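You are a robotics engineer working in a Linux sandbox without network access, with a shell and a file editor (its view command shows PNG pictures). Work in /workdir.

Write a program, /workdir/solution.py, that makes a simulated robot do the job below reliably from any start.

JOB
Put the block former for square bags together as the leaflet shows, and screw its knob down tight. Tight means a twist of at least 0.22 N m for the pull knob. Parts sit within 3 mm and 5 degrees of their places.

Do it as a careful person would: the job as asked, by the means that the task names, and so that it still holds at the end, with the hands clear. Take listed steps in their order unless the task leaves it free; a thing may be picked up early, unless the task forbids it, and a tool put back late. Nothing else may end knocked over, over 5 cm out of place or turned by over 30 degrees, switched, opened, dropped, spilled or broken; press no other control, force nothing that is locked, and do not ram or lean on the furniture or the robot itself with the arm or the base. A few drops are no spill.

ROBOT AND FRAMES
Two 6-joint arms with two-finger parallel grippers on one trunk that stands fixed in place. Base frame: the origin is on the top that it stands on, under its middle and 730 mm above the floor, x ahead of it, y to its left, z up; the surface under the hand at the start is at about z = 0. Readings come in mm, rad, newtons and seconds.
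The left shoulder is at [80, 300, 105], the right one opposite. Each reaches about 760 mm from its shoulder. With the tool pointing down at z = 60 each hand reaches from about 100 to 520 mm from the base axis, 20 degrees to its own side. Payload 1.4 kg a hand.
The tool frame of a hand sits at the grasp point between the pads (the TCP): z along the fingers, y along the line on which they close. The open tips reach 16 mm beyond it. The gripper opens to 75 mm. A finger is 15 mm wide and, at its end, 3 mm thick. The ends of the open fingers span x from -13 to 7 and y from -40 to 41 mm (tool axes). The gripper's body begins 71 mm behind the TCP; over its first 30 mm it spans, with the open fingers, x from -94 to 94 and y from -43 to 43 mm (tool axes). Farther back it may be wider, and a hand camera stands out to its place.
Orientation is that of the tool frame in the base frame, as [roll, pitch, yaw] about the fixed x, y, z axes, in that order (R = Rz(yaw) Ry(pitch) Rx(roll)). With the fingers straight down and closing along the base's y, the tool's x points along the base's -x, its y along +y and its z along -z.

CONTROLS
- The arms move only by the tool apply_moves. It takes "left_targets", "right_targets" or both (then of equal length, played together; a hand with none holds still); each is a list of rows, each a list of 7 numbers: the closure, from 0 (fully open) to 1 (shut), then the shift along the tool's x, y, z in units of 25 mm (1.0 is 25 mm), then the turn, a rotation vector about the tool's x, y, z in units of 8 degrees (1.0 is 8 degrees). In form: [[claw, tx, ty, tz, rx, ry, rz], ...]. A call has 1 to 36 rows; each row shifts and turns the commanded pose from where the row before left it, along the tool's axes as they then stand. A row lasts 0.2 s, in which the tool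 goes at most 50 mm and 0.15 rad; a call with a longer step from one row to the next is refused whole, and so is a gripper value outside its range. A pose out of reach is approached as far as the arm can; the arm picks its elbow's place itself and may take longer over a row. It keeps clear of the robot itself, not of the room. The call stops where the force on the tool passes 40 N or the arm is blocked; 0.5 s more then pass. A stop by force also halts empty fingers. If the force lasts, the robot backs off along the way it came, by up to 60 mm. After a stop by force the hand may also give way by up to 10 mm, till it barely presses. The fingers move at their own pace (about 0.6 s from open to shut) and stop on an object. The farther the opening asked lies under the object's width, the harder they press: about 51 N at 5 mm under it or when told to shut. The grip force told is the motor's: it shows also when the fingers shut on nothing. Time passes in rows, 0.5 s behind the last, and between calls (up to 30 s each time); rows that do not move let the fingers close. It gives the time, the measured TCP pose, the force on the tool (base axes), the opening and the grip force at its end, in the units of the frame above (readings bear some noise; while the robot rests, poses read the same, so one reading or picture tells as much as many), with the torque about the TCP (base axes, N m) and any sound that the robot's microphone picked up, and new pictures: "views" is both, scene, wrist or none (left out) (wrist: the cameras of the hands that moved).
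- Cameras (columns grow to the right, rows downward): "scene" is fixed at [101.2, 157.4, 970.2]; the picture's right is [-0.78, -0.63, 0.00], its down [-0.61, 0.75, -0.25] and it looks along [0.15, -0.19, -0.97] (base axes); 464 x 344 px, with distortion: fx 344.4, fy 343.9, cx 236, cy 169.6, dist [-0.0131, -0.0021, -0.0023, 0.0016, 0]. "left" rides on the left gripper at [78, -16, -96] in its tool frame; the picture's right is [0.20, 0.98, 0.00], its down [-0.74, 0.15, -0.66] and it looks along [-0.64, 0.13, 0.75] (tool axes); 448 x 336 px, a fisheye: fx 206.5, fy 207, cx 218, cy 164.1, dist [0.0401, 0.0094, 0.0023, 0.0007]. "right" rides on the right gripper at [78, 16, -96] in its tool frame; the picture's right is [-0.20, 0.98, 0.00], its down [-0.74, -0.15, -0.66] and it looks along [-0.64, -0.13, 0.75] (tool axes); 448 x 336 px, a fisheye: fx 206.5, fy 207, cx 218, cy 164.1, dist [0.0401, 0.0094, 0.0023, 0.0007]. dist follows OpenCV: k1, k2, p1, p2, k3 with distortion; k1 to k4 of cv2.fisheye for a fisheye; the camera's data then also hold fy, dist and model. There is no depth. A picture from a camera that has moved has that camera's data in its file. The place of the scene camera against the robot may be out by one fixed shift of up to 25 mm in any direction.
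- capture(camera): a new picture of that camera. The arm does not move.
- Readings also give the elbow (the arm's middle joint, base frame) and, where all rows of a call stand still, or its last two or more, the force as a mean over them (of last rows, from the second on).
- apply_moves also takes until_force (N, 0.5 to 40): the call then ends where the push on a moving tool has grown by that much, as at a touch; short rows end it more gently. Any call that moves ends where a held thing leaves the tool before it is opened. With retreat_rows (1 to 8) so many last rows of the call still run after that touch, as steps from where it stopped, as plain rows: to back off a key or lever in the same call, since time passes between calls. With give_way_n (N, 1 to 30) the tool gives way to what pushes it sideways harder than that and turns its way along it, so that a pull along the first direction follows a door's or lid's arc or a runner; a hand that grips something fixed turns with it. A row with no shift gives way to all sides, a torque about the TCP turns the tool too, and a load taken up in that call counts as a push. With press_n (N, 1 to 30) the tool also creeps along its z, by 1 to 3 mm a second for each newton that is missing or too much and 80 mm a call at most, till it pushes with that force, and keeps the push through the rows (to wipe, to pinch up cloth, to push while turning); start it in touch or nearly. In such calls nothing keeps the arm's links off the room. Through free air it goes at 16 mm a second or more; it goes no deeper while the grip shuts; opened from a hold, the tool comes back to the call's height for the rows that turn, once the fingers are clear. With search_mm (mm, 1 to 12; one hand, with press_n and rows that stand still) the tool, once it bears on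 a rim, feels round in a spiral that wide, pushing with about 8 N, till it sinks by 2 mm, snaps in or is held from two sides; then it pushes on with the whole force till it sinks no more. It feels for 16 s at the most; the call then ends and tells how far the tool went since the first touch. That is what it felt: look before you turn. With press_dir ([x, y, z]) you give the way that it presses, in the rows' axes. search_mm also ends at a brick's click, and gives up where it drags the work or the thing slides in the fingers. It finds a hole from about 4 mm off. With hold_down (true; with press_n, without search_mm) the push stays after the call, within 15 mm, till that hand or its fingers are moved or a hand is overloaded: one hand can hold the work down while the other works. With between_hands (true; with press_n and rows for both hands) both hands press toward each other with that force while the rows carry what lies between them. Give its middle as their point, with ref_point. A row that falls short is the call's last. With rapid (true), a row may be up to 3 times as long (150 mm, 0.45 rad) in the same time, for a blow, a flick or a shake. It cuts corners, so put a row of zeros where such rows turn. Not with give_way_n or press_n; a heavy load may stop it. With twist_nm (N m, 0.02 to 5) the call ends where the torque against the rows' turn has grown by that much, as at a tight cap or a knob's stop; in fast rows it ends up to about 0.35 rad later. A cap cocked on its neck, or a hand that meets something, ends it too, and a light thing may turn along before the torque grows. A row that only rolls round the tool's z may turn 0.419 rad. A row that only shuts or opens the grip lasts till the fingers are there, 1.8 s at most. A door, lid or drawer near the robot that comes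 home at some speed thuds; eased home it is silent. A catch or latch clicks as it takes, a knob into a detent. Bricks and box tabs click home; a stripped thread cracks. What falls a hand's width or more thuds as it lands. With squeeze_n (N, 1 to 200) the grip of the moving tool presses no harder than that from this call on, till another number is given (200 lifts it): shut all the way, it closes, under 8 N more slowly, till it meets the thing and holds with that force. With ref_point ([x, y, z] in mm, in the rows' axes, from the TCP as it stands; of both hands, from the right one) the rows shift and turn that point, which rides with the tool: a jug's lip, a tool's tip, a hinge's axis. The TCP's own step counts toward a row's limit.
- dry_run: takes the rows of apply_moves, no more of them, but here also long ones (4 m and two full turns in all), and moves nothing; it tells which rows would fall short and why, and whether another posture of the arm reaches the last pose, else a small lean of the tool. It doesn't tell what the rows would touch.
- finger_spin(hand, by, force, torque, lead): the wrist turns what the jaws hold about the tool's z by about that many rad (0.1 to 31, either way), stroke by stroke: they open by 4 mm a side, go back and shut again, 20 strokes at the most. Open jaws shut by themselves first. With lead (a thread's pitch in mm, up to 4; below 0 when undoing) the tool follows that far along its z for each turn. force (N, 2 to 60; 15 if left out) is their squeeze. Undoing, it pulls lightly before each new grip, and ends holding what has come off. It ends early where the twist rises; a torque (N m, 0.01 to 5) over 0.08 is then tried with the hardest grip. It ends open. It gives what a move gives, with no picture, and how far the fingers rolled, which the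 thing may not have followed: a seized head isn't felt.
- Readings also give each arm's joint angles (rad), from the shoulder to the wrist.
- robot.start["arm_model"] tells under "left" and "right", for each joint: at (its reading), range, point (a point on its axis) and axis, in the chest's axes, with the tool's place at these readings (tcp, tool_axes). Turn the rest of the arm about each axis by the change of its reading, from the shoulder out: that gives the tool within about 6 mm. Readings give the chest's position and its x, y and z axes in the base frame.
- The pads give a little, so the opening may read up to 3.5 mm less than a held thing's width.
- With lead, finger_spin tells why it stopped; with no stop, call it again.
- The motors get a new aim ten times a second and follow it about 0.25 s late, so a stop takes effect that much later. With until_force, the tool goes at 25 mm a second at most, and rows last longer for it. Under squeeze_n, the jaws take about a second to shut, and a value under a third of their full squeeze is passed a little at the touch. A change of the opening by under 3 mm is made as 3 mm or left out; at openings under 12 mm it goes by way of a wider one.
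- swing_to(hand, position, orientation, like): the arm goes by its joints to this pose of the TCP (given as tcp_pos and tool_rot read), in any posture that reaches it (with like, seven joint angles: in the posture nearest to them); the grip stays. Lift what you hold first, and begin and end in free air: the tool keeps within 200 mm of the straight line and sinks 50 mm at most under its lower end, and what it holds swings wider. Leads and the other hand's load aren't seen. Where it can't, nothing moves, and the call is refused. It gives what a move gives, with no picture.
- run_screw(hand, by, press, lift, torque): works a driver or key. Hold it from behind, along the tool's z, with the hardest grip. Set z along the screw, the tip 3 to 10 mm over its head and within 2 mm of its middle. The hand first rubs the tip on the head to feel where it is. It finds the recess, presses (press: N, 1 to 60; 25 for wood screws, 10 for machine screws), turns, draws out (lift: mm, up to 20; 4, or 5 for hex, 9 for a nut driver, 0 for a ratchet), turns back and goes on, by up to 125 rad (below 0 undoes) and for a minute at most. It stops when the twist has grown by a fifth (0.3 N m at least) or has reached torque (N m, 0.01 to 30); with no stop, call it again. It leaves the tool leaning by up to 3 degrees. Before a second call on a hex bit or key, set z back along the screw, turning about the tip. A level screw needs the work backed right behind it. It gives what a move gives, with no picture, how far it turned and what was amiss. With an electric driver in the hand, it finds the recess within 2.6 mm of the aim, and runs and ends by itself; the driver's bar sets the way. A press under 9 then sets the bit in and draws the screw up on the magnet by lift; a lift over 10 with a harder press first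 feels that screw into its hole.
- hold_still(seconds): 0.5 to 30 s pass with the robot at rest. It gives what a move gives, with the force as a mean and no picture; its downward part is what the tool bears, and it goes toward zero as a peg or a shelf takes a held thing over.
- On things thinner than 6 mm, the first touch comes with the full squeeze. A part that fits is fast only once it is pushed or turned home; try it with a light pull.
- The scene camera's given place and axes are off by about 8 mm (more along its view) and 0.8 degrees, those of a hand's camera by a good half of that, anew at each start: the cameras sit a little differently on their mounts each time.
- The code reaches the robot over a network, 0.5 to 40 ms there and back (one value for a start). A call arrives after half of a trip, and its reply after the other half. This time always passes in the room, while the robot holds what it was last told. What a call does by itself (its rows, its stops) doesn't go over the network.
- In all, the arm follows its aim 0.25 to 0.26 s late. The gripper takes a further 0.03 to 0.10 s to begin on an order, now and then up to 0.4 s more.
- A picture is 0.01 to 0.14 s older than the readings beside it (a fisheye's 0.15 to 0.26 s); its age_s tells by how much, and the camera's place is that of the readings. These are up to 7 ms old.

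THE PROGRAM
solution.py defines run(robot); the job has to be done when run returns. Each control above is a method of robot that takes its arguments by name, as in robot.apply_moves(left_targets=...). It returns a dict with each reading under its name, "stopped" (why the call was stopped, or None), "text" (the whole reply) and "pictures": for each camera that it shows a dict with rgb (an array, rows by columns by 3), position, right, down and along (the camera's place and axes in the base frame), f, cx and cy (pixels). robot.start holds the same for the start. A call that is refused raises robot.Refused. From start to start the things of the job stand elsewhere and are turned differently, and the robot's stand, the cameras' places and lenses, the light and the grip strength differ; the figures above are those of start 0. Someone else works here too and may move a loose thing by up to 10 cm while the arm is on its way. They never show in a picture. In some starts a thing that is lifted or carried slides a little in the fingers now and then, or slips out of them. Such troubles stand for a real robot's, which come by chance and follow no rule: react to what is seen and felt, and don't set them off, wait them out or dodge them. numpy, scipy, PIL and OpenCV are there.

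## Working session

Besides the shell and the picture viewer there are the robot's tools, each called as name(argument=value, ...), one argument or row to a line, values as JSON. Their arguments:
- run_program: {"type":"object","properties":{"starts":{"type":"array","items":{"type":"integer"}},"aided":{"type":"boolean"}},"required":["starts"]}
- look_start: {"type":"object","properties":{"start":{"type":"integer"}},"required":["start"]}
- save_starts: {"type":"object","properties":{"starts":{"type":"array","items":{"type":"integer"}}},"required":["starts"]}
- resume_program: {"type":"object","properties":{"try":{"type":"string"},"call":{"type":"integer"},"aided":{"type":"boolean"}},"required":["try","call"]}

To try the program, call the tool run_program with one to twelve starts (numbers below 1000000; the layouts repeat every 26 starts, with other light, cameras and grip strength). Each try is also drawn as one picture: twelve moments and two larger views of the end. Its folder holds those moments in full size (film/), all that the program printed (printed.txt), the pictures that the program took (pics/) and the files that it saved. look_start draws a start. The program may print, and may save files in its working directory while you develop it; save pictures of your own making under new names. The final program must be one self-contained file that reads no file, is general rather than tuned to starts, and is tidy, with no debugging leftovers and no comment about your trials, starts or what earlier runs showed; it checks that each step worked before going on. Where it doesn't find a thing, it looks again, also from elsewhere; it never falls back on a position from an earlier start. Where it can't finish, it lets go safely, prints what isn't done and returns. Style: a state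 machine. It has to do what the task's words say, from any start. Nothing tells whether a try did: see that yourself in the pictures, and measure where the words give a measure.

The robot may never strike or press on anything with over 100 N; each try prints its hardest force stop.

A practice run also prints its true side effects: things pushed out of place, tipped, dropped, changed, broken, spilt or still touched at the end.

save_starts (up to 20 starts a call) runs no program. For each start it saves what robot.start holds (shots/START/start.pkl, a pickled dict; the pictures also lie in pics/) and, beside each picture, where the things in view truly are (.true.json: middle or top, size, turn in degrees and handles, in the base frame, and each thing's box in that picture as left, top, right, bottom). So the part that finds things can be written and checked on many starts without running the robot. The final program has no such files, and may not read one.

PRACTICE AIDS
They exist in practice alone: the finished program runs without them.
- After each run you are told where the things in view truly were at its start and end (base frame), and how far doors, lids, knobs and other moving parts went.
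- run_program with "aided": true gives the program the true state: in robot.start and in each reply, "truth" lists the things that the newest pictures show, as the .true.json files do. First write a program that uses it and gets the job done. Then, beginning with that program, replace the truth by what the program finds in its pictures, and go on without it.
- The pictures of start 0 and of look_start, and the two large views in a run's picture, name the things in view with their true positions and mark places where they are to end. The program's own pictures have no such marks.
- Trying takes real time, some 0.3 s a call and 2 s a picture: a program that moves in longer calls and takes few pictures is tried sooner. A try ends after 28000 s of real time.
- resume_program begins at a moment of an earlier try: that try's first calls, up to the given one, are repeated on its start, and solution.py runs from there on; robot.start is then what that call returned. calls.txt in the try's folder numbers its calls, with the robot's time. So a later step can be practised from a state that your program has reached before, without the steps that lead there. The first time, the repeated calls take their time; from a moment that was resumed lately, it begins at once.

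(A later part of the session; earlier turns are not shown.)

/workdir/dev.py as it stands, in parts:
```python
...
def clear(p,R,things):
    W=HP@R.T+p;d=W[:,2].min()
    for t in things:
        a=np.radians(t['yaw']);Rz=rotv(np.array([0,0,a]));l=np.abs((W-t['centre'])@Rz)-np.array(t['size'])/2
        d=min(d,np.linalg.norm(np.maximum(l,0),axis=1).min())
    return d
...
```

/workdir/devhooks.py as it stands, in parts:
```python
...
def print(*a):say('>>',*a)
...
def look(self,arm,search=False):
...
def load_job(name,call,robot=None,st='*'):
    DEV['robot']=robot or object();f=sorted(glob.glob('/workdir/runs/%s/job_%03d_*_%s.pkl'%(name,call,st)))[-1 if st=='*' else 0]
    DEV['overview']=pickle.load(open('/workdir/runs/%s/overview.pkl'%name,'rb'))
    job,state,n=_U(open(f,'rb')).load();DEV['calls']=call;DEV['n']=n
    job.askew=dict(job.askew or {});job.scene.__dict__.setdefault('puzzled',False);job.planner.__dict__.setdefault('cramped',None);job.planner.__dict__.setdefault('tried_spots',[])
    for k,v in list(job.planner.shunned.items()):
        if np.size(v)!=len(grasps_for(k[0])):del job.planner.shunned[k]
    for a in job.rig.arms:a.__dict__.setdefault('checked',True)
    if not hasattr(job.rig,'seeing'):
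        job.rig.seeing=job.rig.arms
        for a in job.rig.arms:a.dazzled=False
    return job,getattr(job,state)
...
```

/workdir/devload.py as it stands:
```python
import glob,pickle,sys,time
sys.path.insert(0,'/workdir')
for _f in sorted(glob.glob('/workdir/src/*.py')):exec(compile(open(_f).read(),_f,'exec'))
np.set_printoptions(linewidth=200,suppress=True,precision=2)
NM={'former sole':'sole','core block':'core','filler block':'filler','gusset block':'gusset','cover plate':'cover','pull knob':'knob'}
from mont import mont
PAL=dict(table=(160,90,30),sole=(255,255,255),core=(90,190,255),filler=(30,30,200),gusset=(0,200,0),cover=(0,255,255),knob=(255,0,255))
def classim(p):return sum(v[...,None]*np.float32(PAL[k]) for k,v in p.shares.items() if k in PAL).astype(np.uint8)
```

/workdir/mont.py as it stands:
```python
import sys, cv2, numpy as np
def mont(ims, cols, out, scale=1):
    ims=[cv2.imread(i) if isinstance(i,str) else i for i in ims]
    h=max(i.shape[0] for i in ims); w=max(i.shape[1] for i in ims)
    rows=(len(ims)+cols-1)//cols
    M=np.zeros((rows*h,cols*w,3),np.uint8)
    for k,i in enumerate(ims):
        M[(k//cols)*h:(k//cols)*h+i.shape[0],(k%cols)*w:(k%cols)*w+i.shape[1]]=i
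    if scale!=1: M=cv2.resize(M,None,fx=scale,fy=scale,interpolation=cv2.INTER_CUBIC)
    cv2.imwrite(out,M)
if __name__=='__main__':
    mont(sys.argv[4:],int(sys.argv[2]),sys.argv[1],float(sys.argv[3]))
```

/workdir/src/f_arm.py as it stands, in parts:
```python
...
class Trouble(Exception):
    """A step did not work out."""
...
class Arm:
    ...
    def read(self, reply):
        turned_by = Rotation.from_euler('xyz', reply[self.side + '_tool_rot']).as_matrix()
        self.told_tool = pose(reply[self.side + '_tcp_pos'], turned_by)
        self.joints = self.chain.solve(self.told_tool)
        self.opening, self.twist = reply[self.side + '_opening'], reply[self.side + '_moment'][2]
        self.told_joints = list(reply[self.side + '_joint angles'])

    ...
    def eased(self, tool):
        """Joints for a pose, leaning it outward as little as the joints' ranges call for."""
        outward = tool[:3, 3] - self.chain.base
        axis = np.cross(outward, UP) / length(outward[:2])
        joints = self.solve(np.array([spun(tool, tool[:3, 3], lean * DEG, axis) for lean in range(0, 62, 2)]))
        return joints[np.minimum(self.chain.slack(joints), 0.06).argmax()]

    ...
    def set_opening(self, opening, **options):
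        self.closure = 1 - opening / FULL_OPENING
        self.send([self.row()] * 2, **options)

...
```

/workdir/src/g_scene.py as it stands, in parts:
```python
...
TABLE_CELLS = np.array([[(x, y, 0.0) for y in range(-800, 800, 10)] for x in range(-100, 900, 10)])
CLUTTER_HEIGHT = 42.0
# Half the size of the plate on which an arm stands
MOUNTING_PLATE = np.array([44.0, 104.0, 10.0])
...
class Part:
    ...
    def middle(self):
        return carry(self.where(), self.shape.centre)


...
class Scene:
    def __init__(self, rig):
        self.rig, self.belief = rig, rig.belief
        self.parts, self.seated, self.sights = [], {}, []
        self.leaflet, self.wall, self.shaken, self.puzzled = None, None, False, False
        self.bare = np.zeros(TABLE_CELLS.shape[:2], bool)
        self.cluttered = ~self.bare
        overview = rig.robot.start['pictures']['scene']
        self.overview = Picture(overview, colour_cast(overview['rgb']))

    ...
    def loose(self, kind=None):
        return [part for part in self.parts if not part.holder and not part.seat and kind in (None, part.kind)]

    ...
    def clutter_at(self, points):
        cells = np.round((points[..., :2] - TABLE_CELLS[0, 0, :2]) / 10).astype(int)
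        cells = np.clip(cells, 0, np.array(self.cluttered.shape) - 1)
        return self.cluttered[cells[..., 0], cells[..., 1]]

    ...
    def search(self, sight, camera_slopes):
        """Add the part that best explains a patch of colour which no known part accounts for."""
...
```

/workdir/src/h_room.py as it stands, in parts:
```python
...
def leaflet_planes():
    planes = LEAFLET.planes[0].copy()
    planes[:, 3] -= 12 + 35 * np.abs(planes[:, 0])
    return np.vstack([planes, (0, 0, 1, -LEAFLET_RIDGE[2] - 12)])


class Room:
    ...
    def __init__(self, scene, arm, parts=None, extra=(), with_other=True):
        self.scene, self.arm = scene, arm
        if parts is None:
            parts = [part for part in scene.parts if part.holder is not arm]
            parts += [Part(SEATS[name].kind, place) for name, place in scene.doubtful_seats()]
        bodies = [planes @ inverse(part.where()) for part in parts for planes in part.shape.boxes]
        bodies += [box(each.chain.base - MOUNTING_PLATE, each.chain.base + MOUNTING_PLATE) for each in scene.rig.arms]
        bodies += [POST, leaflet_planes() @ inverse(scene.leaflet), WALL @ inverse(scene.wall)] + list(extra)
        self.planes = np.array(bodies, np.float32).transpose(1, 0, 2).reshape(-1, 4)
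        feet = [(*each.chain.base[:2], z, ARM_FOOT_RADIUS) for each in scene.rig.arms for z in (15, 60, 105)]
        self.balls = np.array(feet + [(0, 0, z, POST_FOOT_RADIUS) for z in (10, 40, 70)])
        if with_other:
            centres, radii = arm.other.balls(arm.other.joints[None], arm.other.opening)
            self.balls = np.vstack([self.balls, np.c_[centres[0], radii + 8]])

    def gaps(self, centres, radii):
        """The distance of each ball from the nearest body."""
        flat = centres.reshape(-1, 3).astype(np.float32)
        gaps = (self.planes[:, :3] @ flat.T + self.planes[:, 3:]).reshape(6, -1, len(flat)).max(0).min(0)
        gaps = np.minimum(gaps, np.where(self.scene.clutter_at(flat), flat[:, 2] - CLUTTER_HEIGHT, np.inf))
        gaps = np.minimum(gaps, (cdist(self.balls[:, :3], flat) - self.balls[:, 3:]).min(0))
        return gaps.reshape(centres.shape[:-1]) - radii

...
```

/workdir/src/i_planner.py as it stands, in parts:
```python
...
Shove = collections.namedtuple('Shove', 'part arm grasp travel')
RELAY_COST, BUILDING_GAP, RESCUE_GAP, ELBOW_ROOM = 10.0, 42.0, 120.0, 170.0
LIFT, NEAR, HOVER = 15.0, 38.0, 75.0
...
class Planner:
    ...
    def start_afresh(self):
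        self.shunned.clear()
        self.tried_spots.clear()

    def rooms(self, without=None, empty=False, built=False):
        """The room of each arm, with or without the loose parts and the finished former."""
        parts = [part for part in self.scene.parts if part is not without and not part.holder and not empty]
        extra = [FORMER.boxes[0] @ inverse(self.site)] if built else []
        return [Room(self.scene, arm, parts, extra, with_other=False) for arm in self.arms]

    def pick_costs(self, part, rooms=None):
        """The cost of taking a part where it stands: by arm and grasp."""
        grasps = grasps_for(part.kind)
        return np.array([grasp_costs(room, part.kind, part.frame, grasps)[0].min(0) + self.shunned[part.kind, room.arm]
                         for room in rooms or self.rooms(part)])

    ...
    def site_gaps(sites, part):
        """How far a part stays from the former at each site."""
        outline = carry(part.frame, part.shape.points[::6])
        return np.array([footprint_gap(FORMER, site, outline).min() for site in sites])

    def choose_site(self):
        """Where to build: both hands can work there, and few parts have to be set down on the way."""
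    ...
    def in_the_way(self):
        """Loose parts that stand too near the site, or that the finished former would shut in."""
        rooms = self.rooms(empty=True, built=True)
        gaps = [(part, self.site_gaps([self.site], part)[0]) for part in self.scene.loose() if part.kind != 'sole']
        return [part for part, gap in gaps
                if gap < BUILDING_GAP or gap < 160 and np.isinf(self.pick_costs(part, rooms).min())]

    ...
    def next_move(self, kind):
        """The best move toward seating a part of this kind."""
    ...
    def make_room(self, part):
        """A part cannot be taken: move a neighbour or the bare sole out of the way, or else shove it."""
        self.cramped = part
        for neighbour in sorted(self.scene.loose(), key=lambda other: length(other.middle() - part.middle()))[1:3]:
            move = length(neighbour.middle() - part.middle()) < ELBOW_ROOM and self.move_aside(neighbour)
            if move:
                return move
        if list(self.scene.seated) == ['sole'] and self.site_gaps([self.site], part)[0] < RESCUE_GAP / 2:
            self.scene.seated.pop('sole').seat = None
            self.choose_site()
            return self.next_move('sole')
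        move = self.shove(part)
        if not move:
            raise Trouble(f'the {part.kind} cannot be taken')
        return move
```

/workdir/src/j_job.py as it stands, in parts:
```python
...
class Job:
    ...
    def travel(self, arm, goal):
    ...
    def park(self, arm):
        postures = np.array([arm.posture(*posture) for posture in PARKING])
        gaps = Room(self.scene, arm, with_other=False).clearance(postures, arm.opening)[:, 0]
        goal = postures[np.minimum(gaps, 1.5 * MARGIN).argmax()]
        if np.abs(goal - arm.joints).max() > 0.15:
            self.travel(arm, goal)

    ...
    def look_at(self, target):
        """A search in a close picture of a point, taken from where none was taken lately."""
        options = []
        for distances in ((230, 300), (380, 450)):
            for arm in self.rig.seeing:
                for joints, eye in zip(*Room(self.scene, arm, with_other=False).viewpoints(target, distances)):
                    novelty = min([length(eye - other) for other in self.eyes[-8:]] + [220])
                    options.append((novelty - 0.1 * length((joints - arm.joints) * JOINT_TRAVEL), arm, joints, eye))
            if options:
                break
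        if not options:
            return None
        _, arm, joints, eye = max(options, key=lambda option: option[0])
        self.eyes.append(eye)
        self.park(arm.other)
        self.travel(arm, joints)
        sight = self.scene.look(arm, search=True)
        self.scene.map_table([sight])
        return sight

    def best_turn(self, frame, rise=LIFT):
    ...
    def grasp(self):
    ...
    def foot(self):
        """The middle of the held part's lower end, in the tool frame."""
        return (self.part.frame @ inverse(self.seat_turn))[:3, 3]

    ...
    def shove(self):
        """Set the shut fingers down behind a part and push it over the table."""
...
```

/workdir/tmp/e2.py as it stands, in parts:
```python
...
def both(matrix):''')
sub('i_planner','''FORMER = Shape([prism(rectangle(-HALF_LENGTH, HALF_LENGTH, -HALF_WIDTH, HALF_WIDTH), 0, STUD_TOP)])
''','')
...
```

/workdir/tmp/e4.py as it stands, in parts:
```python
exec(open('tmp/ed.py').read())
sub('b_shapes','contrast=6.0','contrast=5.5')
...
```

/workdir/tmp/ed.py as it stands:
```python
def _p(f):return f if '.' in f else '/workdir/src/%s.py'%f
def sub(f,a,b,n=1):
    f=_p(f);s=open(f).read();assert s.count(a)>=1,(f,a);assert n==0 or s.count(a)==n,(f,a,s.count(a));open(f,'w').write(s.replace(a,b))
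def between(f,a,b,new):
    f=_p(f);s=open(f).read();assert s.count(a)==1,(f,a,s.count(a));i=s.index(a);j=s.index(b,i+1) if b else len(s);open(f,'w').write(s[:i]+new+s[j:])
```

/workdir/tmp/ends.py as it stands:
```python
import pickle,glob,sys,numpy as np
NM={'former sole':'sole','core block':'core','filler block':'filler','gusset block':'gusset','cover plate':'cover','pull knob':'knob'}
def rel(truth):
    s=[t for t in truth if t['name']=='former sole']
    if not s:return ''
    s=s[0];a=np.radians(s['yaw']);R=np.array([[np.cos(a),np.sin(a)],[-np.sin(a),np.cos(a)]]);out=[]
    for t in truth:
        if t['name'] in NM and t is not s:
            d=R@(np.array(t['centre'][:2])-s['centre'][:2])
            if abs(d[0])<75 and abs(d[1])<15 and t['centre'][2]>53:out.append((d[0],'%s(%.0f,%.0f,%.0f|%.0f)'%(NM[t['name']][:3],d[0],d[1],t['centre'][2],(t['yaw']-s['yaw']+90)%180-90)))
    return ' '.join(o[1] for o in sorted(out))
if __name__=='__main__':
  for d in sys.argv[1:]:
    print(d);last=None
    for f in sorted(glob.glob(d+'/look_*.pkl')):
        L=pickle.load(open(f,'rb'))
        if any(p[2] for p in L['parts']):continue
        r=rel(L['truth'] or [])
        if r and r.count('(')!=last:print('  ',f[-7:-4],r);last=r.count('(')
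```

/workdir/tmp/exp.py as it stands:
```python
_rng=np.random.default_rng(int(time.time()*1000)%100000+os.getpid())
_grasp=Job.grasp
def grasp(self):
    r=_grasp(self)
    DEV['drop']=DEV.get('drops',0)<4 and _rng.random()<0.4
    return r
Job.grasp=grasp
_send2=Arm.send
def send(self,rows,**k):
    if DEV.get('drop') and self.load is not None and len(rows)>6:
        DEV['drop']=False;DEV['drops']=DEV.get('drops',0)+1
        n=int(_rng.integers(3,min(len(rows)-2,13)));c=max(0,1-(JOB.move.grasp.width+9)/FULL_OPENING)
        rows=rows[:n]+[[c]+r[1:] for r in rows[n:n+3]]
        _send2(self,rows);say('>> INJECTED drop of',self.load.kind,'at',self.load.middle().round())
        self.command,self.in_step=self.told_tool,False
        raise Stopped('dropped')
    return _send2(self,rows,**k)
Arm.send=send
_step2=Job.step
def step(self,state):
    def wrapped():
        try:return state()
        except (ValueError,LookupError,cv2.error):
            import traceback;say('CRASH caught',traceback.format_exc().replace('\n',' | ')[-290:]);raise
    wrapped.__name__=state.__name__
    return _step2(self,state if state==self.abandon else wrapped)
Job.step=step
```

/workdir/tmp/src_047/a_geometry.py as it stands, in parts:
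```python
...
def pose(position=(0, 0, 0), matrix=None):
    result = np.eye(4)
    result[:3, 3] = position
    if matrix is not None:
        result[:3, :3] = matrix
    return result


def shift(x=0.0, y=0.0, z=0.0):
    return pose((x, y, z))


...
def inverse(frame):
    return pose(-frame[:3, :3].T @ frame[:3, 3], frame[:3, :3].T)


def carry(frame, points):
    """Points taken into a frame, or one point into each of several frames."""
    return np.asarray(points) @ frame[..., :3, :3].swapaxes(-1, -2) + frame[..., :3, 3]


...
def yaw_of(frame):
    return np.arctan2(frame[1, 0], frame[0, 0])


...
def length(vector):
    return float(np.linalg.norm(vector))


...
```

```bash
cd /workdir; python3 tmp/sm.py 050_start194 050_start198 050_start199 050_start188 | cut -c1-260
```

```text
== 050_start188 39:rCOV~ 63:lSOL 88:lCOR DROP 112:rCOR~ 137:lCOR DROP 161:lCOR~ 186:lCOR~ 210:lCOR DROP 237:rCOR 283:lFIL 329:rFIL DROP 352:rFIL~ 377:rFIL 430:rGUS 480:lGUS miss miss miss miss miss miss 
   604 try_again: the gusset does not go in put_away 616:rGUS 663:rCOV 
   669 grasp: the cover is no longer seen 674:rCOV 711:rKNO T 
   856 The former is put together, and its knob is tight with 0.50 N m. (real 2190 s cpu 245, 13 strokes)
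== 050_start194 33:lSOL 59:lCOR 102:lFIL DROP seek 142:lFIL 
   186 plan: the filler cannot be taken seek 
   188 plan: the filler cannot be taken seek 
   190 plan: the filler cannot be taken seek 
   192 plan: the filler cannot be taken seek 
   194 plan: the filler cannot be taken seek 
   196 plan: the filler cannot be taken seek 
   208 plan: the filler cannot be taken seek 
   210 plan: the filler cannot be taken seek 
   212 plan: the filler cannot be taken seek 
   214 plan: the filler cannot be taken seek 
   226 plan: the filler cannot be taken seek 
   228 plan: the filler cannot be taken seek 
   230 plan: the filler cannot be taken seek 
   232 plan: the filler cannot be taken seek 
   234 plan: the filler cannot be taken seek 
   236 plan: the filler cannot be taken seek 
   238 plan: the filler cannot be taken seek 
   240 plan: the filler cannot be taken seek 
   242 plan: the filler cannot be taken seek 
   244 plan: the filler cannot be taken seek 
   246 plan: the filler cannot be taken seek 
   248 plan: the filler cannot be taken seek 
   250 plan: the filler cannot be taken seek 
   253 Not done: the second filler is not in place; the first gusset is not in place; the second gusset is not in place; the cover is  (real 1409 s cpu 375, 0 strokes)
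== 050_start198 39:lSOL SLIP 67:lSOL SLIP 89:lSOL 113:lCOR 156:lFIL 199:lFIL miss 268:lGUS DROP 290:lGUS DROP 315:lGUS~ DROP 338:lGUS~ DROP 366:rGUS~ 391:lGUS miss 448:lGUS~ 472:lGUS 
   526 the right hand shoves the cover into the open 
   529 shove: the cover is not seen where it should be 
   534 the right hand shoves the cover into the open 
   537 shove: the cover is not seen where it should be 
   542 the right hand shoves the cover into the open 
   545 shove: the cover is not seen where it should be 
   551 the right hand shoves the cover into the open 
   555 shove: the cover is not seen where it should be 
   560 the right hand shoves the cover into the open 
   563 shove: the cover is not seen where it should be 
   568 the right hand shoves the cover into the open 
   571 shove: the cover is not seen where it should be 
   576 the right hand shoves the cover into the open 
   579 shove: the cover is not seen where it should be 
   584 the right hand shoves the cover into the open 
   587 shove: the cover is not seen where it should be 
   592 the right hand shoves the cover into the open 
   595 shove: the cover is not seen where it should be 
   600 the right hand shoves the cover into the open 
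   603 shove: the cover is not seen where it should be 
   608 the right hand shoves the cover into the open 
   611 shove: the cover is not seen where it should be 
   616 the right hand shoves the cover into the open 
   619 shove: the cover is not seen where it should be 
   625 the right hand shoves the cover into the open 
   629 shove: the cover is not seen where it should be 
   634 the right hand shoves the cover into the open 
   637 shove: the cover is not seen where it should be 
   642 the right hand shoves the cover into the open 
   645 shove: the cover is not seen where it should be 
   650 the right hand shoves the cover into the open 
   653 shove: the cover is not seen where it should be 
   658 the right hand shoves the cover into the open 
   661 shove: the cover is not seen where it should be 
   666 the right hand shoves the cover into the open 
   669 shove: the cover is not seen where it should be 
   675 Not done: the cover is not in place; the knob is not in place; the knob is not screwed down tight (real 1529 s cpu 213, 0 strokes)
== 050_start199 39:lSOL DROP seek 74:lSOL seek 105:rSOL~ 108:lSOL~ 134:rSOL DROP 161:lSOL 186:lCOR 231:lFIL 279:lFIL~ 303:lFIL 344:lGUS DROP 368:rGUS~ DROP 391:lGUS~ seek 
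   433 the right hand shoves the gusset into the open 453:rGUS~ 477:rGUS~ 501:lGUS 
   549 release: the gusset is not seen where it was put 
   561 the right hand shoves the gusset into the open 
   568 shove: the hand met something on its way behind the gusset 573:lGUS~ 
   577 approach: the gusset is not seen where it should be 
   585 the first gusset does not sit right 585:lGUS 
   589 approach: the gusset is not seen where it should be 597:lGUS~ 
   604 grasp: the gusset is no longer seen 
   614 the first gusset does not sit right 614:lGUS 
   618 approach: the gusset is not seen where it should be 629:lGUS~ 
   632 approach: the gusset is not seen where it should be 644:lGUS~ 
   648 approach: the gusset is not seen where it should be seek 699:lGUS~ 
   702 approach: the gusset is not seen where it should be 714:lGUS~ 
   718 approach: the gusset is not seen where it should be 728:lGUS~ 
   732 approach: the gusset is not seen where it should be seek 750:lGUS~ 
   754 approach: the gusset is not seen where it should be 759:rGUS~ seek seek 824:lGUS~ 
   827 approach: the gusset is not seen where it should be 833:lGUS~ seek 865:lGUS 918:lCOV 953:lKNO T 
   1114 The former is put together, and its knob is tight with 0.49 N m. (real 4148 s cpu 1440, 13 strokes)
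```

```bash
cd /workdir; cat > tmp/t_cov.py <<'EOF'
exec(open('/workdir/devload.py').read());exec(open('/workdir/devhooks.py').read())
say=lambda *a:None
P=builtins.print
for call in map(int,sys.argv[3:]):
    job,st=load_job(sys.argv[1],call,st='plan');pl=job.planner
    if job.scene.seated:pl.site=job.scene.seated['sole'].frame
    if pl.site is None:pl.choose_site()
    for part in job.scene.loose(sys.argv[2]):
        P(call,part.middle(),'yaw %.0f'%(yaw_of(part.frame)/DEG),'site',pl.site[:2,3],'%.0f'%(yaw_of(pl.site)/DEG),'gap',pl.site_gaps([pl.site],part),'now',pl.pick_costs(part).min(1),'empty',pl.pick_costs(part,pl.rooms(empty=True)).min(1),'built',pl.pick_costs(part,pl.rooms(empty=True,built=True)).min(1),[p.kind for p in pl.in_the_way()])
EOF
OMP_NUM_THREADS=1 python3 tmp/t_cov.py 050_start198 cover 39 67 89 113 156 199 268 391 472 526; ls runs/050_start198/dbg_* | sed -n '112,118p'; grep 'look' runs/050_start198/log.txt | awk -F'[][ ]' '$2>515 && $2<540' | cut -c1-220
```

```text
39 [ 102.23 -161.48    6.  ] yaw 117 site [200. -25.] 120 gap [99.04] now [ inf 8.93] empty [ inf 8.93] built [ inf 8.93] []
67 [ 101.83 -161.55    6.  ] yaw 117 site [200. -25.] 120 gap [99.35] now [ inf 9.12] empty [ inf 9.12] built [ inf 9.12] []
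89 [  97.84 -165.52    6.  ] yaw 116 site [200. -25.] 120 gap [104.26] now [  inf 12.12] empty [  inf 12.12] built [  inf 12.12] []
113 [  98.53 -166.1     5.99] yaw 116 site [199.89 -28.07] -60 gap [102.29] now [  inf 12.14] empty [  inf 12.14] built [  inf 12.14] []
156 [  98.81 -165.74    5.96] yaw 116 site [202.02 -30.92] -59 gap [102.29] now [ inf 11.9] empty [ inf 11.9] built [ inf 11.9] []
199 [  98.98 -165.68    5.94] yaw 116 site [202.16 -30.07] -59 gap [102.68] now [  inf 11.82] empty [  inf 11.82] built [  inf 11.82] []
268 [  99.03 -165.47    5.92] yaw 116 site [201.31 -28.91] -60 gap [102.31] now [  inf 11.71] empty [  inf 11.71] built [  inf 11.71] []
391 [  96.89 -168.55    6.01] yaw 116 site [200.63 -33.42] -60 gap [102.67] now [inf inf] empty [inf inf] built [inf inf] ['cover']
472 [  96.58 -168.22    6.  ] yaw 116 site [199.98 -32.23] -60 gap [102.45] now [inf inf] empty [inf inf] built [inf inf] ['cover']
526 [  96.33 -168.37    5.97] yaw 116 site [201.44 -32.84] -60 gap [103.7] now [inf inf] empty [inf inf] built [inf inf] ['cover']
runs/050_start198/dbg_112.jpg
runs/050_start198/dbg_113.jpg
runs/050_start198/dbg_114.jpg
runs/050_start198/dbg_115.jpg
runs/050_start198/dbg_116.jpg
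runs/050_start198/dbg_117.jpg
runs/050_start198/dbg_118.jpg
[517 t959] look 108 l gus* s0.66 c0.93 u1, fil= s0.62 c0.55 u1, cor= s0.61 c0.63 u1, sol= FAIL s0.53 c-0.76 u3, fil= s0.76 c0.35 u0, gus= FAIL s0.77 c0.25 u0 est [23.1  0.6  0.9] yaw 0.7 | true [21.6  1.   0.1] yaw 0 til
[521 t965] look 109 l gus= s0.74 c0.98 u1, fil= s0.71 c0.68 u1, cor= s0.90 c0.85 u1, sol= s0.86 c-0.05 u1, fil= s0.89 c0.60 u0, gus= s0.77 c0.84 u0 
[524 t976] look 110 r gus= s0.72 c0.97 u2, fil= s0.79 c0.48 u0, cor= s0.84 c0.82 u0, sol= s0.65 c-0.93 u1, fil= s0.79 c0.56 u0, gus= s0.85 c0.72 u1 
[526 t980] look 111 r fil= s0.86 c0.88 u1, gus= s0.85 c0.97 u1, cor= s0.92 c0.92 u1, sol= s0.84 c0.18 u2, fil= s0.86 c0.83 u0, gus= s0.90 c0.94 u1 
[529 t990] look 112 r sol= FAIL s0.19 c-0.27 u0, fil= s0.97 c0.90 u4, gus= s0.96 c0.91 u1 
[534 t998] look 113 r cov s0.95 c0.98 u2, gus= s0.83 c0.98 u0, fil= s0.84 c0.75 u0, cor= s0.91 c0.89 u0, sol= s0.83 c-0.32 u2 
[537 t1004] look 114 r sol= FAIL s0.00 c-6.83 u0, fil= s0.89 c0.87 u3, gus= s0.96 c0.96 u1 
```

```bash
cd /workdir; cat > tmp/t_err.py <<'EOF'
exec(open('/workdir/devload.py').read());exec(open('/workdir/devhooks.py').read())
say=lambda *a:None
P=builtins.print
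for call in map(int,sys.argv[2:]):
    job,st=load_job(sys.argv[1],call,st='plan')
    for a in job.rig.arms:
        e=a.errors;P(call,a.side[0],'stand',e[STAND][:3].round(1),(e[STAND][3:]/DEG).round(1),'off',(e[OFFSET]/DEG).round(1),'sag',(e[SAG]/DEG).round(1),'mount',e[MOUNT][:3].round(1),a.chain.base)
EOF
OMP_NUM_THREADS=1 python3 tmp/t_err.py 050_start198 39 89 391 526; python3 mont.py tmp/m.png 3 0.5 runs/050_start198/dbg_11[234].jpg
```

```text
39 l stand [ 2.5  3.  -0.1] [ 0.1 -0.7  0.1] off [-0.2 -0.3 -0.3  2.3 -0.   1.8] sag [0.  0.1 0.2 0.9 0.1 0. ] mount [-0.6  0.4  0.2] [ 60.1 299.9   0. ]
39 r stand [-1.4 -3.4  1.8] [-0.1 -1.4  0.1] off [ 0.2  0.2  0.5 -0.1  0.6  1.1] sag [0.  0.  0.1 0.3 0.7 0. ] mount [-2.9 -0.9  2. ] [  60.1 -300.1    0. ]
89 l stand [ 2.8 -0.3 -4.5] [ 0.1 -0.7  0. ] off [-0.1  0.2 -1.   3.4 -0.5  1.6] sag [0.  0.1 0.  0.4 0.8 0. ] mount [-1.1  0.4 -0.1] [ 60.1 299.9   0. ]
89 r stand [-6.5 -6.5  1.6] [-0.1 -1.4 -0. ] off [-0.2  0.1  0.5 -0.   0.6  1.1] sag [0.  0.  0.1 0.3 0.6 0. ] mount [-2.9 -1.   2. ] [  60.1 -300.1    0. ]
391 l stand [ 2.9 -3.2 -5.5] [ 0.2 -0.8 -0.1] off [ 0.2  0.7 -1.9  3.6 -0.6  1.7] sag [0.  0.  0.1 0.2 0.9 0. ] mount [-1.1  0.2 -0.1] [ 60.1 299.9   0. ]
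391 r stand [-8.2 -9.3 -2.6] [ 0.1 -1.7 -0.1] off [-0.4  1.  -0.   1.3  0.4  1.1] sag [ 0.   0.1 -0.1 -0.1  1.2  0. ] mount [-2.5 -1.3  1.6] [  60.1 -300.1    0. ]
526 l stand [ 2.9 -3.3 -5.3] [ 0.2 -0.8 -0.1] off [ 0.2  0.8 -2.   3.6 -0.6  1.8] sag [0.  0.  0.2 0.3 1.  0. ] mount [-0.9  0.1 -0.1] [ 60.1 299.9   0. ]
526 r stand [-7.8 -9.3 -2.7] [ 0.1 -1.7 -0.1] off [-0.3  1.2 -0.2  1.4  0.4  1.1] sag [ 0.   0.1 -0.1 -0.1  1.3  0. ] mount [-2.4 -1.4  1.5] [  60.1 -300.1    0. ]
```

View /workdir/tmp/m.png

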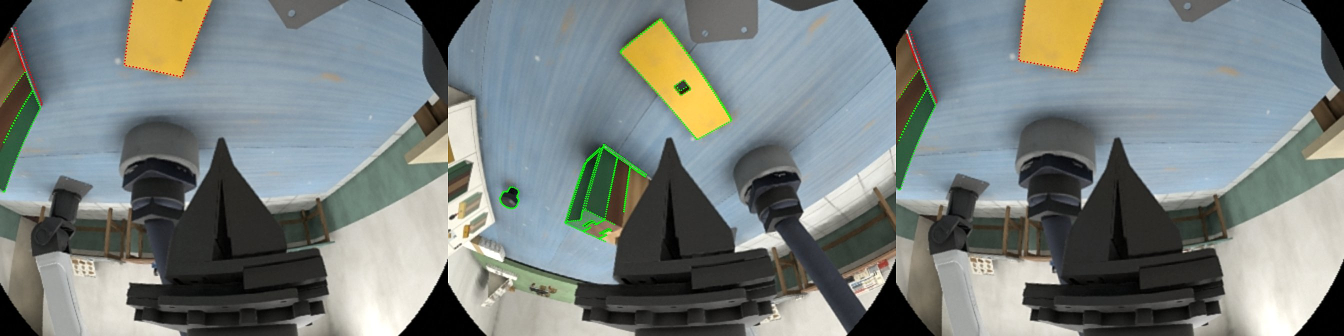

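```bash
cd /workdir; python3 - <<'EOF'
exec(open('tmp/ed.py').read())
sub('h_room',"""        bodies += [box(each.chain.base - MOUNTING_PLATE, each.chain.base + MOUNTING_PLATE) for each in scene.rig.arms]
        bodies += [POST, leaflet_planes() @ inverse(scene.leaflet), WALL @ inverse(scene.wall)] + list(extra)
        self.planes = np.array(bodies, np.float32).transpose(1, 0, 2).reshape(-1, 4)
        feet = [(*each.chain.base[:2], z, ARM_FOOT_RADIUS) for each in scene.rig.arms for z in (15, 60, 105)]
        self.balls = np.array(feet + [(0, 0, z, POST_FOOT_RADIUS) for z in (10, 40, 70)])
""","""        strays = np.array([each.errors[STAND][:3] * (1, 1, 0) for each in scene.rig.arms])
        feet, post = strays + [each.chain.base for each in scene.rig.arms], strays.mean(0)
        bodies += [box(foot - MOUNTING_PLATE, foot + MOUNTING_PLATE) for foot in feet] + [POST @ pose(-post)]
        bodies += [leaflet_planes() @ inverse(scene.leaflet), WALL @ inverse(scene.wall), *extra]
        self.planes = np.array(bodies, np.float32).transpose(1, 0, 2).reshape(-1, 4)
        self.balls = np.array([(*foot[:2], z, ARM_FOOT_RADIUS) for foot in feet for z in (15, 60, 105)]
                              + [(*post[:2], z, POST_FOOT_RADIUS) for z in (10, 40, 70)])
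""")
sub('j_job',"""        self.park(arm.other)
        arm.set_opening(0.0)
        self.travel(arm, arm.eased(shift(z=HOVER) @ part.frame @ self.move.grasp.tool))
        if self.scene.look(arm) is not part.sight:
            raise Trouble(f'the {part.kind} is not seen where it should be')
""","""        before = self.look_at(part.middle())
        self.park(arm.other)
        arm.set_opening(0.0)
        self.travel(arm, arm.eased(shift(z=HOVER) @ part.frame @ self.move.grasp.tool))
        if self.scene.look(arm) is not part.sight and (not before or before is not part.sight):
            raise Trouble(f'the {part.kind} is not seen where it should be')
""")
EOF
OMP_NUM_THREADS=1 python3 tmp/t_cov.py 050_start198 cover 39 89 391 526; grep -v 'creep\|settle' runs/050_start194/log.txt | awk -F'[][ ]' '$2>110 && $2<189' | grep 'fil\b\|NEW\|>>' | cut -c1-200 | head -30; OMP_NUM_THREADS=1 python3 tmp/t_cov.py 050_start194 filler 186
```

```text
39 [ 102.23 -161.48    6.  ] yaw 117 site [200. -25.] 105 gap [85.46] now [ inf 8.45] empty [ inf 8.45] built [ inf 8.45] []
89 [  97.84 -165.52    6.  ] yaw 116 site [200. -25.] 120 gap [104.26] now [ inf 8.67] empty [ inf 8.67] built [ inf 8.67] []
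391 [  96.89 -168.55    6.01] yaw 116 site [200.63 -33.42] -60 gap [102.67] now [ inf 8.64] empty [ inf 8.64] built [ inf 8.64] []
526 [  96.33 -168.37    5.97] yaw 116 site [201.44 -32.84] -60 gap [103.7] now [ inf 8.67] empty [ inf 8.67] built [ inf 8.67] []
[116 t218] look 25 l fil* s0.72 c0.90 u0 
[117 t221] >> INJECTED drop of filler at [460. 112. 192.]
[117 t221] >> bring: dropped
[119 t223] >> the filler has slipped out of the hand
[130 t270] look 29 l gus s0.67 c0.96 u6, fil FAIL s0.17 c-0.16 u25 
[142 t364] look 34 l NEW fil[571, 200, 16] up[-1.0, -0.0, -0.0] s0.66 c0.73 r499 
[142 t364] >> the left hand takes the filler to its seat
[145 t377] look 35 l fil s0.74 c0.91 u1, cor= s0.78 c0.74 u1, sol= s0.61 c0.67 u1 
[148 t387] look 36 l fil s0.72 c0.90 u3, cor= s0.78 c0.70 u0, sol= FAIL s0.46 c0.70 u0 
[156 t397] look 37 l fil* s0.67 c0.89 u1, cor= s0.72 c0.74 u1, sol= s0.58 c0.81 u1 
[158 t401] look 38 l fil* s0.72 c0.91 u0, cor= s0.83 c0.92 u1, sol= s0.83 c0.52 u1 est [ 38.2  60.8 133.6] yaw -0.2 | true [ 38.   60.6 133. ] yaw 0 tilt 1
[160 t403] look 39 l fil* s0.71 c0.90 u0, cor= s0.85 c0.91 u2, sol= s0.88 c0.46 u1 est [ 34.3  58.8 109.8] yaw -0.3 | true [ 34.   57.5 109. ] yaw 0 tilt 0
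[169 t420] look 40 l fil* s0.70 c0.88 u0, cor= s0.81 c0.86 u2, sol= FAIL s0.75 c-0.02 u1 est [ 36.2   0.5 105.8] yaw 0.0 | true [ 36.1   0.5 105. ] yaw 0 tilt 0
[182 t437] look 41 l cor= s0.80 c0.91 u0, fil* s0.85 c0.61 u1 est [35.4  0.4  0.6] yaw 0.0 | true [35.   0.6 -0. ] yaw 0 tilt 1
[186 t443] look 42 l cor= s0.79 c0.86 u2, sol= s0.72 c0.45 u6, fil= s0.80 c0.86 u0 
[186 t443]   MISFIT ccor[0.6, 0.2, 2.1] ffil[1.0, -0.1, 2.0] | TRUE cor(0,0,56|-1) fil(35,-0,56|-1)
[186 t443] >> plan: the filler cannot be taken
[188 t452] >> plan: the filler cannot be taken
186 [570.66 200.26  15.99] yaw 76 site [153.68 -53.99] -88 gap [381.38] now [inf inf] empty [inf inf] built [inf inf] []
```

```bash
cd /workdir; python3 mont.py tmp/m.png 2 0.6 runs/050_start194/dbg_034.jpg runs/050_start194/dbg_04[345].jpg; cat > tmp/t_sh.py <<'EOF'
exec(open('/workdir/devload.py').read());exec(open('/workdir/devhooks.py').read())
say=lambda *a:None
P=builtins.print
job,st=load_job(sys.argv[1],int(sys.argv[2]),st='plan');pl=job.planner
part=job.scene.loose(sys.argv[3])[0]
P(part.frame,job.scene.leaflet[:2,3],yaw_of(job.scene.leaflet)/DEG,'in leaflet frame',carry(inverse(job.scene.leaflet)@part.frame,np.array([(0,0,0),(0,0,100)])))
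rooms=pl.rooms(part);outline=carry(part.frame,part.shape.skeleton)
P('gap',rooms[0].gaps(outline,0).min(),job.scene.clutter_at(outline).mean())
P(pl.shove(part))
EOF
OMP_NUM_THREADS=1 python3 tmp/t_sh.py 050_start194 186 filler
```

```text
[[  0.     0.6   -0.8  610.73]
 [  0.    -0.8   -0.6  230.18]
 [ -1.    -0.    -0.    15.99]
 [  0.     0.     0.     1.  ]] [608.  47.] -130.60000000000002 in leaflet frame [[-140.86 -117.14   15.99]
 [ -43.29 -139.04   15.99]]
gap -11.2978515625 0.0
None
```

View /workdir/tmp/m.png

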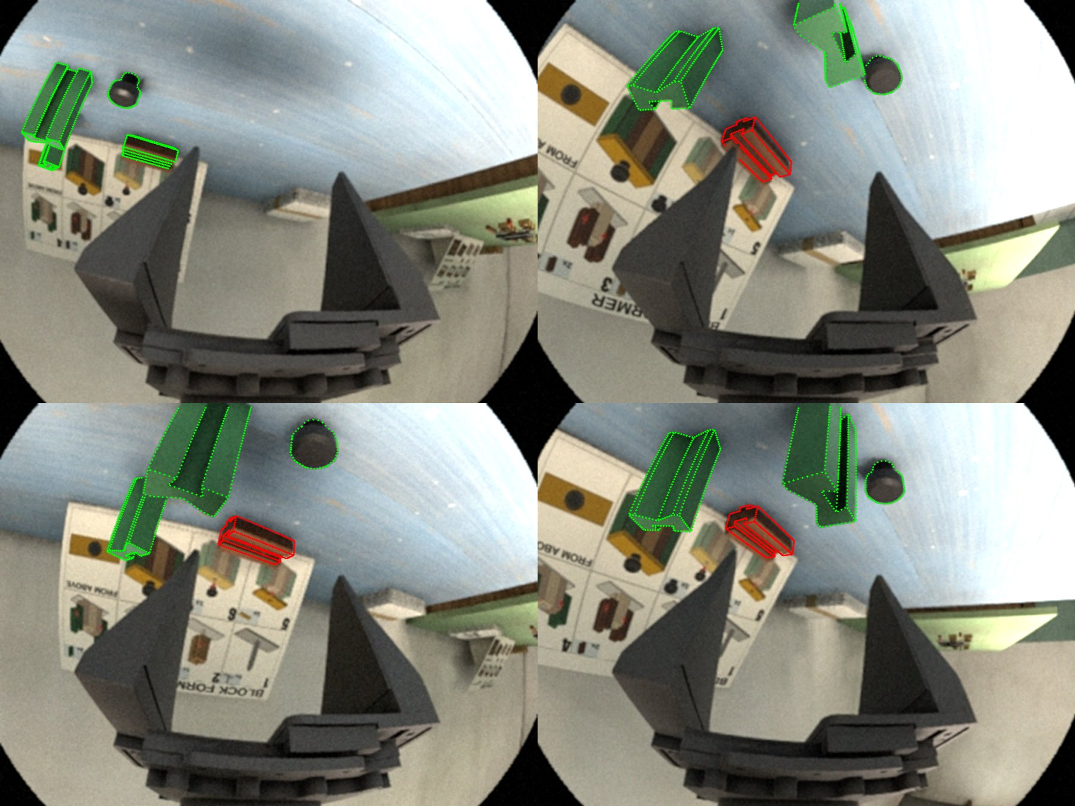

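```bash
cd /workdir; cat >> tmp/t_sh.py <<'EOF'
for m in (12,6,2,-2,-6):
    def leaflet_planes():
        planes = LEAFLET.planes[0].copy()
        planes[:, 3] -= m + 35 * np.abs(planes[:, 0])
        return np.vstack([planes, (0, 0, 1, -LEAFLET_RIDGE[2] - 12)])
    s=pl.shove(part)
    P(m,pl.pick_costs(part).min(1),pl.pick_costs(part,pl.rooms(empty=True)).min(1),s and (s.arm.side,s.travel))
for p in job.scene.loose():P(p.kind,p.middle(),length(p.middle()-part.middle()))
EOF
OMP_NUM_THREADS=1 python3 tmp/t_sh.py 050_start194 186 filler
```

```text
[[  0.     0.6   -0.8  610.73]
 [  0.    -0.8   -0.6  230.18]
 [ -1.    -0.    -0.    15.99]
 [  0.     0.     0.     1.  ]] [608.  47.] -130.60000000000002 in leaflet frame [[-140.86 -117.14   15.99]
 [ -43.29 -139.04   15.99]]
gap -11.2978515625 0.0
None
12 [inf inf] [inf inf] None
6 [inf inf] [13.68   inf] ('left', array([34.44, 83.15,  0.  ]))
2 [inf inf] [11.29   inf] ('left', array([34.44, 83.15,  0.  ]))
-2 [inf inf] [9.29  inf] ('left', array([34.44, 83.15,  0.  ]))
-6 [inf inf] [7.29  inf] ('left', array([34.44, 83.15,  0.  ]))
gusset [421.19 120.89  50.  ] 172.62305005228404
cover [220.16 309.17   6.  ] 367.16590810067225
gusset [364.38 244.8   50.03] 213.7656513466993
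knob [411.85 314.31  17.48] 195.52430484536748
filler [570.66 200.26  15.99] 0.0
```

```bash
cd /workdir; python3 - <<'EOF'
exec(open('tmp/ed.py').read())
sub('h_room',"""def leaflet_planes():
    planes = LEAFLET.planes[0].copy()
    planes[:, 3] -= 12 + 35""","""def leaflet_planes(margin):
    planes = LEAFLET.planes[0].copy()
    planes[:, 3] -= margin + 35""")
sub('h_room',"[leaflet_planes() @","[leaflet_planes(scene.leaflet_margin) @")
sub('g_scene',"""        self.leaflet, self.wall, self.shaken, self.puzzled = None, None, False, False
""","""        self.leaflet, self.leaflet_margin, self.wall = None, LEAFLET_MARGIN, None
        self.shaken = self.puzzled = False
""")
sub('g_scene',"""CLUTTER_HEIGHT = 42.0
""","""CLUTTER_HEIGHT, LEAFLET_MARGIN = 42.0, 12.0
""")
sub('i_planner',"""        self.tried_spots.clear()
""","""        self.tried_spots.clear()
        self.scene.leaflet_margin = LEAFLET_MARGIN
""")
sub('i_planner',"10.0, 42.0, 120.0, 170.0","10.0, 42.0, 120.0, 220.0")
sub('i_planner',"""        \"\"\"A part cannot be taken: move a neighbour or the bare sole out of the way, or else shove it.\"\"\"
        self.cramped = part
        for neighbour in sorted(self.scene.loose(), key=lambda other: length(other.middle() - part.middle()))[1:3]:
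""","""        \"\"\"A part cannot be taken: go nearer to the leaflet, move a neighbour or the bare sole away, or shove it.\"\"\"
        self.cramped = part
        if self.scene.leaflet_margin == LEAFLET_MARGIN:
            self.scene.leaflet_margin /= 4
            return self.next_move(part.kind)
        for neighbour in sorted(self.scene.loose(), key=lambda other: length(other.middle() - part.middle()))[1:4]:
""")
sub('devhooks.py',"job.askew=dict(job.askew or {});","job.askew=dict(job.askew or {});job.scene.__dict__.setdefault('leaflet_margin',12.0);")
EOF
OMP_NUM_THREADS=1 python3 tmp/t_plan.py 050_start194 186; cat tmp/res.py; cat tmp/exp_stop.py; python3 tmp/res.py 050_start194 186 plan; cp tmp/exp_stop.py tmp/exp.py
```

```text
186 approach gusset left [ 5.  0. 87.] [-0.48  0.   -0.87] None (array([270., -20.,   0.]), array([ 0., -0.,  1.])) 5s
import sys
run,call,st=sys.argv[1:4];open('/workdir/tmp/resume.txt','w').write(' '.join(sys.argv[1:4]))
L=[l.split() for l in open('/workdir/runs/%s/calls.txt'%run) if 'dry_run' not in l and l[0].isdigit()]
print(run,L[int(call)-1])
_plan=Job.plan
def plan(self):
    DEV.setdefault('n0',len(self.scene.seated))
    return None if len(self.scene.seated)>DEV['n0'] else _plan(self)
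Job.plan=plan
050_start194 ['190', '442.8', 's', 'apply_moves']
```

resume_program(
  try="050_start194",
  call=190,
  aided=true,
)

```text
start 194: the program ran to its end; ended at 714 s after 112 calls; force stops 0; side effects: none; picture: runs/051_start194/film.png
truly, at the start (base frame, mm): former sole middle [332.0, 498.0, 63.0], turned 119.0 degrees; core block middle [338.0, 153.0, 50.0], turned 17.0 degrees; filler block middle [538.0, 319.0, 50.0], turned 16.0 degrees; gusset block middle [373.0, 239.0, 50.0], turned -52.0 degrees; filler block middle [254.0, 48.0, 50.0], turned -129.0 degrees; gusset block middle [428.0, 116.0, 50.0], turned -172.0 degrees; cover plate middle [232.0, 304.0, 6.0], turned 110.0 degrees; pull knob middle [421.0, 307.0, 18.0], turned 83.0 degrees; leaflet middle [609.0, 39.0, 133.0], turned -131.0 degrees
truly, at the end (base frame, mm): former sole middle [160.0, -55.0, 63.0], turned -90.0 degrees; core block middle [160.0, -56.0, 56.0], turned -90.0 degrees; filler block middle [160.0, -20.0, 56.0], turned 90.0 degrees; gusset block middle [373.0, 239.0, 50.0], turned -52.0 degrees; filler block middle [160.0, -91.0, 56.0], turned -90.0 degrees; gusset block middle [278.0, -23.0, 50.0], turned 89.0 degrees; cover plate middle [232.0, 304.0, 6.0], turned 110.0 degrees; pull knob middle [421.0, 307.0, 18.0], turned 83.0 degrees
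```

```bash
cd /workdir; ls runs | tail -1; python3 tmp/sm.py 051 | cut -c1-240 | head -30; grep -v 'creep\|settle' runs/050_start188/log.txt | awk -F'[][ ]' '$2>=480 && $2<606' | grep 'est \|inserted' | sed 's/look [0-9]* . .* est/est/' | cut -c1-150
```

```text
051_start194
== 051_start194 186:lGUS~ 210:lFIL~ 
   213 approach: the filler is not seen where it should be 222:lFIL~ 246:rFIL 
   295 Not done: the first gusset is not in place; the second gusset is not in place; the cover is not in place; the knob is not in pl (real 545 s cpu 103, 0 strokes)
[497 t976] est [ 23.  -58.9 126.7] yaw 0.5 | true [ 22.9 -58.3 126. ] yaw 0 tilt 1
[499 t979] est [ 21.6 -59.1 104. ] yaw -0.1 | true [ 21.7 -58.9 103. ] yaw 0 tilt 1
[505 t988] est [ 22.3   0.3 104.5] yaw 0.0 | true [ 22.2   0.6 104. ] yaw 0 tilt 0
[508 t993]   inserted gusset left 95.6 misses 0
[511 t997] est [ 20.5 -60.3 129.7] yaw 0.4 | true [ 20.3 -60.5 129. ] yaw 0 tilt 1
[513 t1000] est [ 22. -62. 114.] yaw -0.4 | true [ 22.  -62.1 113. ] yaw -1 tilt 0
[520 t1012] est [ 23.    0.6 104.7] yaw 0.2 | true [ 23.4   0.3 103.9] yaw 0 tilt 0
[522 t1016]   inserted gusset left 101.5 misses 1
[525 t1020] est [ 22.4 -61.2 125.3] yaw -0.3 | true [ 23.3 -60.6 124. ] yaw 0 tilt 1
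[527 t1022] est [ 21.7 -59.8 115.4] yaw 0.2 | true [ 22.7 -59.4 114. ] yaw 0 tilt 0
[533 t1032] est [ 22.9   2.1 104.5] yaw 0.1 | true [ 23.    3.  103.9] yaw 0 tilt 0
[540 t1048] est [ 22.9   1.3 104.3] yaw 0.1 | true [ 23.7   1.8 103.9] yaw 0 tilt 0
[542 t1051]   inserted gusset left 101.5 misses 2
[545 t1055] est [ 21.6 -58.7 129.4] yaw -0.4 | true [ 22.  -58.1 129. ] yaw 0 tilt 0
[547 t1058] est [ 22.  -61.1 116.4] yaw -0.3 | true [ 22.5 -60.3 115. ] yaw 0 tilt 1
[553 t1068] est [ 23.3  -1.2 104.6] yaw 0.0 | true [ 23.8  -1.4 103.9] yaw 0 tilt 0
[555 t1070]   inserted gusset left 101.3 misses 3
[558 t1074] est [ 20.1 -64.4 131.8] yaw -0.7 | true [ 20.3 -64.  131. ] yaw 0 tilt 0
[560 t1077] est [ 19.4 -62.8 111.7] yaw -0.2 | true [ 19.7 -62.8 110.9] yaw 0 tilt 1
[566 t1087] est [ 23.6   2.  105.1] yaw 0.1 | true [ 23.9   2.6 103.9] yaw 1 tilt 0
[568 t1090] est [ 23.9   0.2 104.7] yaw -0.1 | true [ 24.4   0.4 103.9] yaw 0 tilt 0
[570 t1093]   inserted gusset left 101.5 misses 4
[573 t1098] est [ 20.2 -61.8 126.8] yaw -0.1 | true [ 19.2 -61.2 126. ] yaw -1 tilt 1
[575 t1100] est [ 21.8 -61.7 114.2] yaw -0.2 | true [ 21.1 -61.8 112.9] yaw -1 tilt 0
[586 t1122] est [ 22.2   1.3 105.3] yaw -0.1 | true [ 22.7   1.6 103.9] yaw -1 tilt 0
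[594 t1140] est [ 22.5  -0.  105.2] yaw -0.0 | true [ 22.5   0.6 104.9] yaw 0 tilt 0
[600 t1153] est [ 21.9  -0.4 105.4] yaw 0.1 | true [ 22.2  -0.4 104.9] yaw 0 tilt 0
[603 t1158]   inserted gusset left 94.0 misses 5
```

```bash
cd /workdir; cat > tmp/miss2.py <<'EOF'
import re,glob,numpy as np,collections
R=[]
for f in sorted(glob.glob('/workdir/runs/0[345]*/log.txt')):
    if f.split('/')[-2][:3]<'031':continue
    last=None;cr=[];ins=False
    for l in open(f):
        m=re.search(r'look \d+ (.) .*est \[(.*?)\] yaw (\S+) \| true \[(.*?)\] yaw (\S+) tilt (\S+)',l)
        if m and not ins:last=(m[1],np.array(m[2].split(),float),np.array(m[4].split(),float),float(m[5]),float(m[6]))
        if 'STATE' in l:ins='STATE insert' in l;cr=[]
        if ins and 'creep' in l:cr.append(l.split('creep')[1].strip())
        m=re.search(r'\[(\d+) .*inserted (\w+) left (\S+) misses (\d)',l)
        if m and last and m[2] in('filler','gusset') and last[2][2]>100:R.append((m[2],float(m[3]),int(m[4]),last,cr,f.split('/')[-2],m[1]))
if __name__=='__main__':
  for kind,nom in (('filler',35.5),('gusset',21.5)):
    r=[x for x in R if x[0]==kind];left=np.array([x[1] for x in r]);al=np.array([abs(x[3][2][0])-nom for x in r]);ac=np.abs([x[3][2][1] for x in r])
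    print(kind,len(r),'left hist',np.histogram(left,[-9,4,30,80,88,92,95,97,99,101,120])[0])
    for lo,hi in zip((-9,-.5,0,.5,1,1.5,2,2.5),(-.5,0,.5,1,1.5,2,2.5,9)):
        s=(al>=lo)&(al<hi);print('  along',lo,hi,s.sum(),'ok %d jam %d rim %d'%((left[s]<88).sum(),((left[s]>=88)&(left[s]<98)).sum(),(left[s]>=98).sum()))
    for lo,hi in zip((0,.5,1,1.5),(.5,1,1.5,9)):
        s=(ac>=lo)&(ac<hi);print('  across',lo,hi,s.sum(),'ok %d jam %d rim %d'%((left[s]<88).sum(),((left[s]>=88)&(left[s]<98)).sum(),(left[s]>=98).sum()))
EOF
python3 tmp/miss2.py
```

```text
filler 297 left hist [224   5   0   0   0   3   2   1  17  44]
  along -9 -0.5 9 ok 6 jam 0 rim 3
  along -0.5 0 17 ok 14 jam 0 rim 3
  along 0 0.5 56 ok 43 jam 0 rim 13
  along 0.5 1 87 ok 72 jam 2 rim 13
  along 1 1.5 64 ok 52 jam 1 rim 11
  along 1.5 2 46 ok 35 jam 2 rim 9
  along 2 2.5 12 ok 5 jam 0 rim 7
  along 2.5 9 3 ok 1 jam 0 rim 2
  across 0 0.5 145 ok 120 jam 4 rim 21
  across 0.5 1 84 ok 65 jam 1 rim 18
  across 1 1.5 51 ok 36 jam 0 rim 15
  across 1.5 9 17 ok 9 jam 0 rim 8
gusset 286 left hist [223   2   0   0   0   1   2   0   9  49]
  along -9 -0.5 8 ok 4 jam 0 rim 4
  along -0.5 0 23 ok 15 jam 0 rim 8
  along 0 0.5 51 ok 36 jam 0 rim 15
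  along 0.5 1 64 ok 56 jam 3 rim 5
  along 1 1.5 62 ok 52 jam 0 rim 10
  along 1.5 2 59 ok 53 jam 0 rim 6
  along 2 2.5 13 ok 6 jam 0 rim 7
  along 2.5 9 5 ok 2 jam 0 rim 3
  across 0 0.5 127 ok 108 jam 1 rim 18
  across 0.5 1 98 ok 79 jam 1 rim 18
  across 1 1.5 40 ok 28 jam 1 rim 11
  across 1.5 9 20 ok 9 jam 0 rim 11
```

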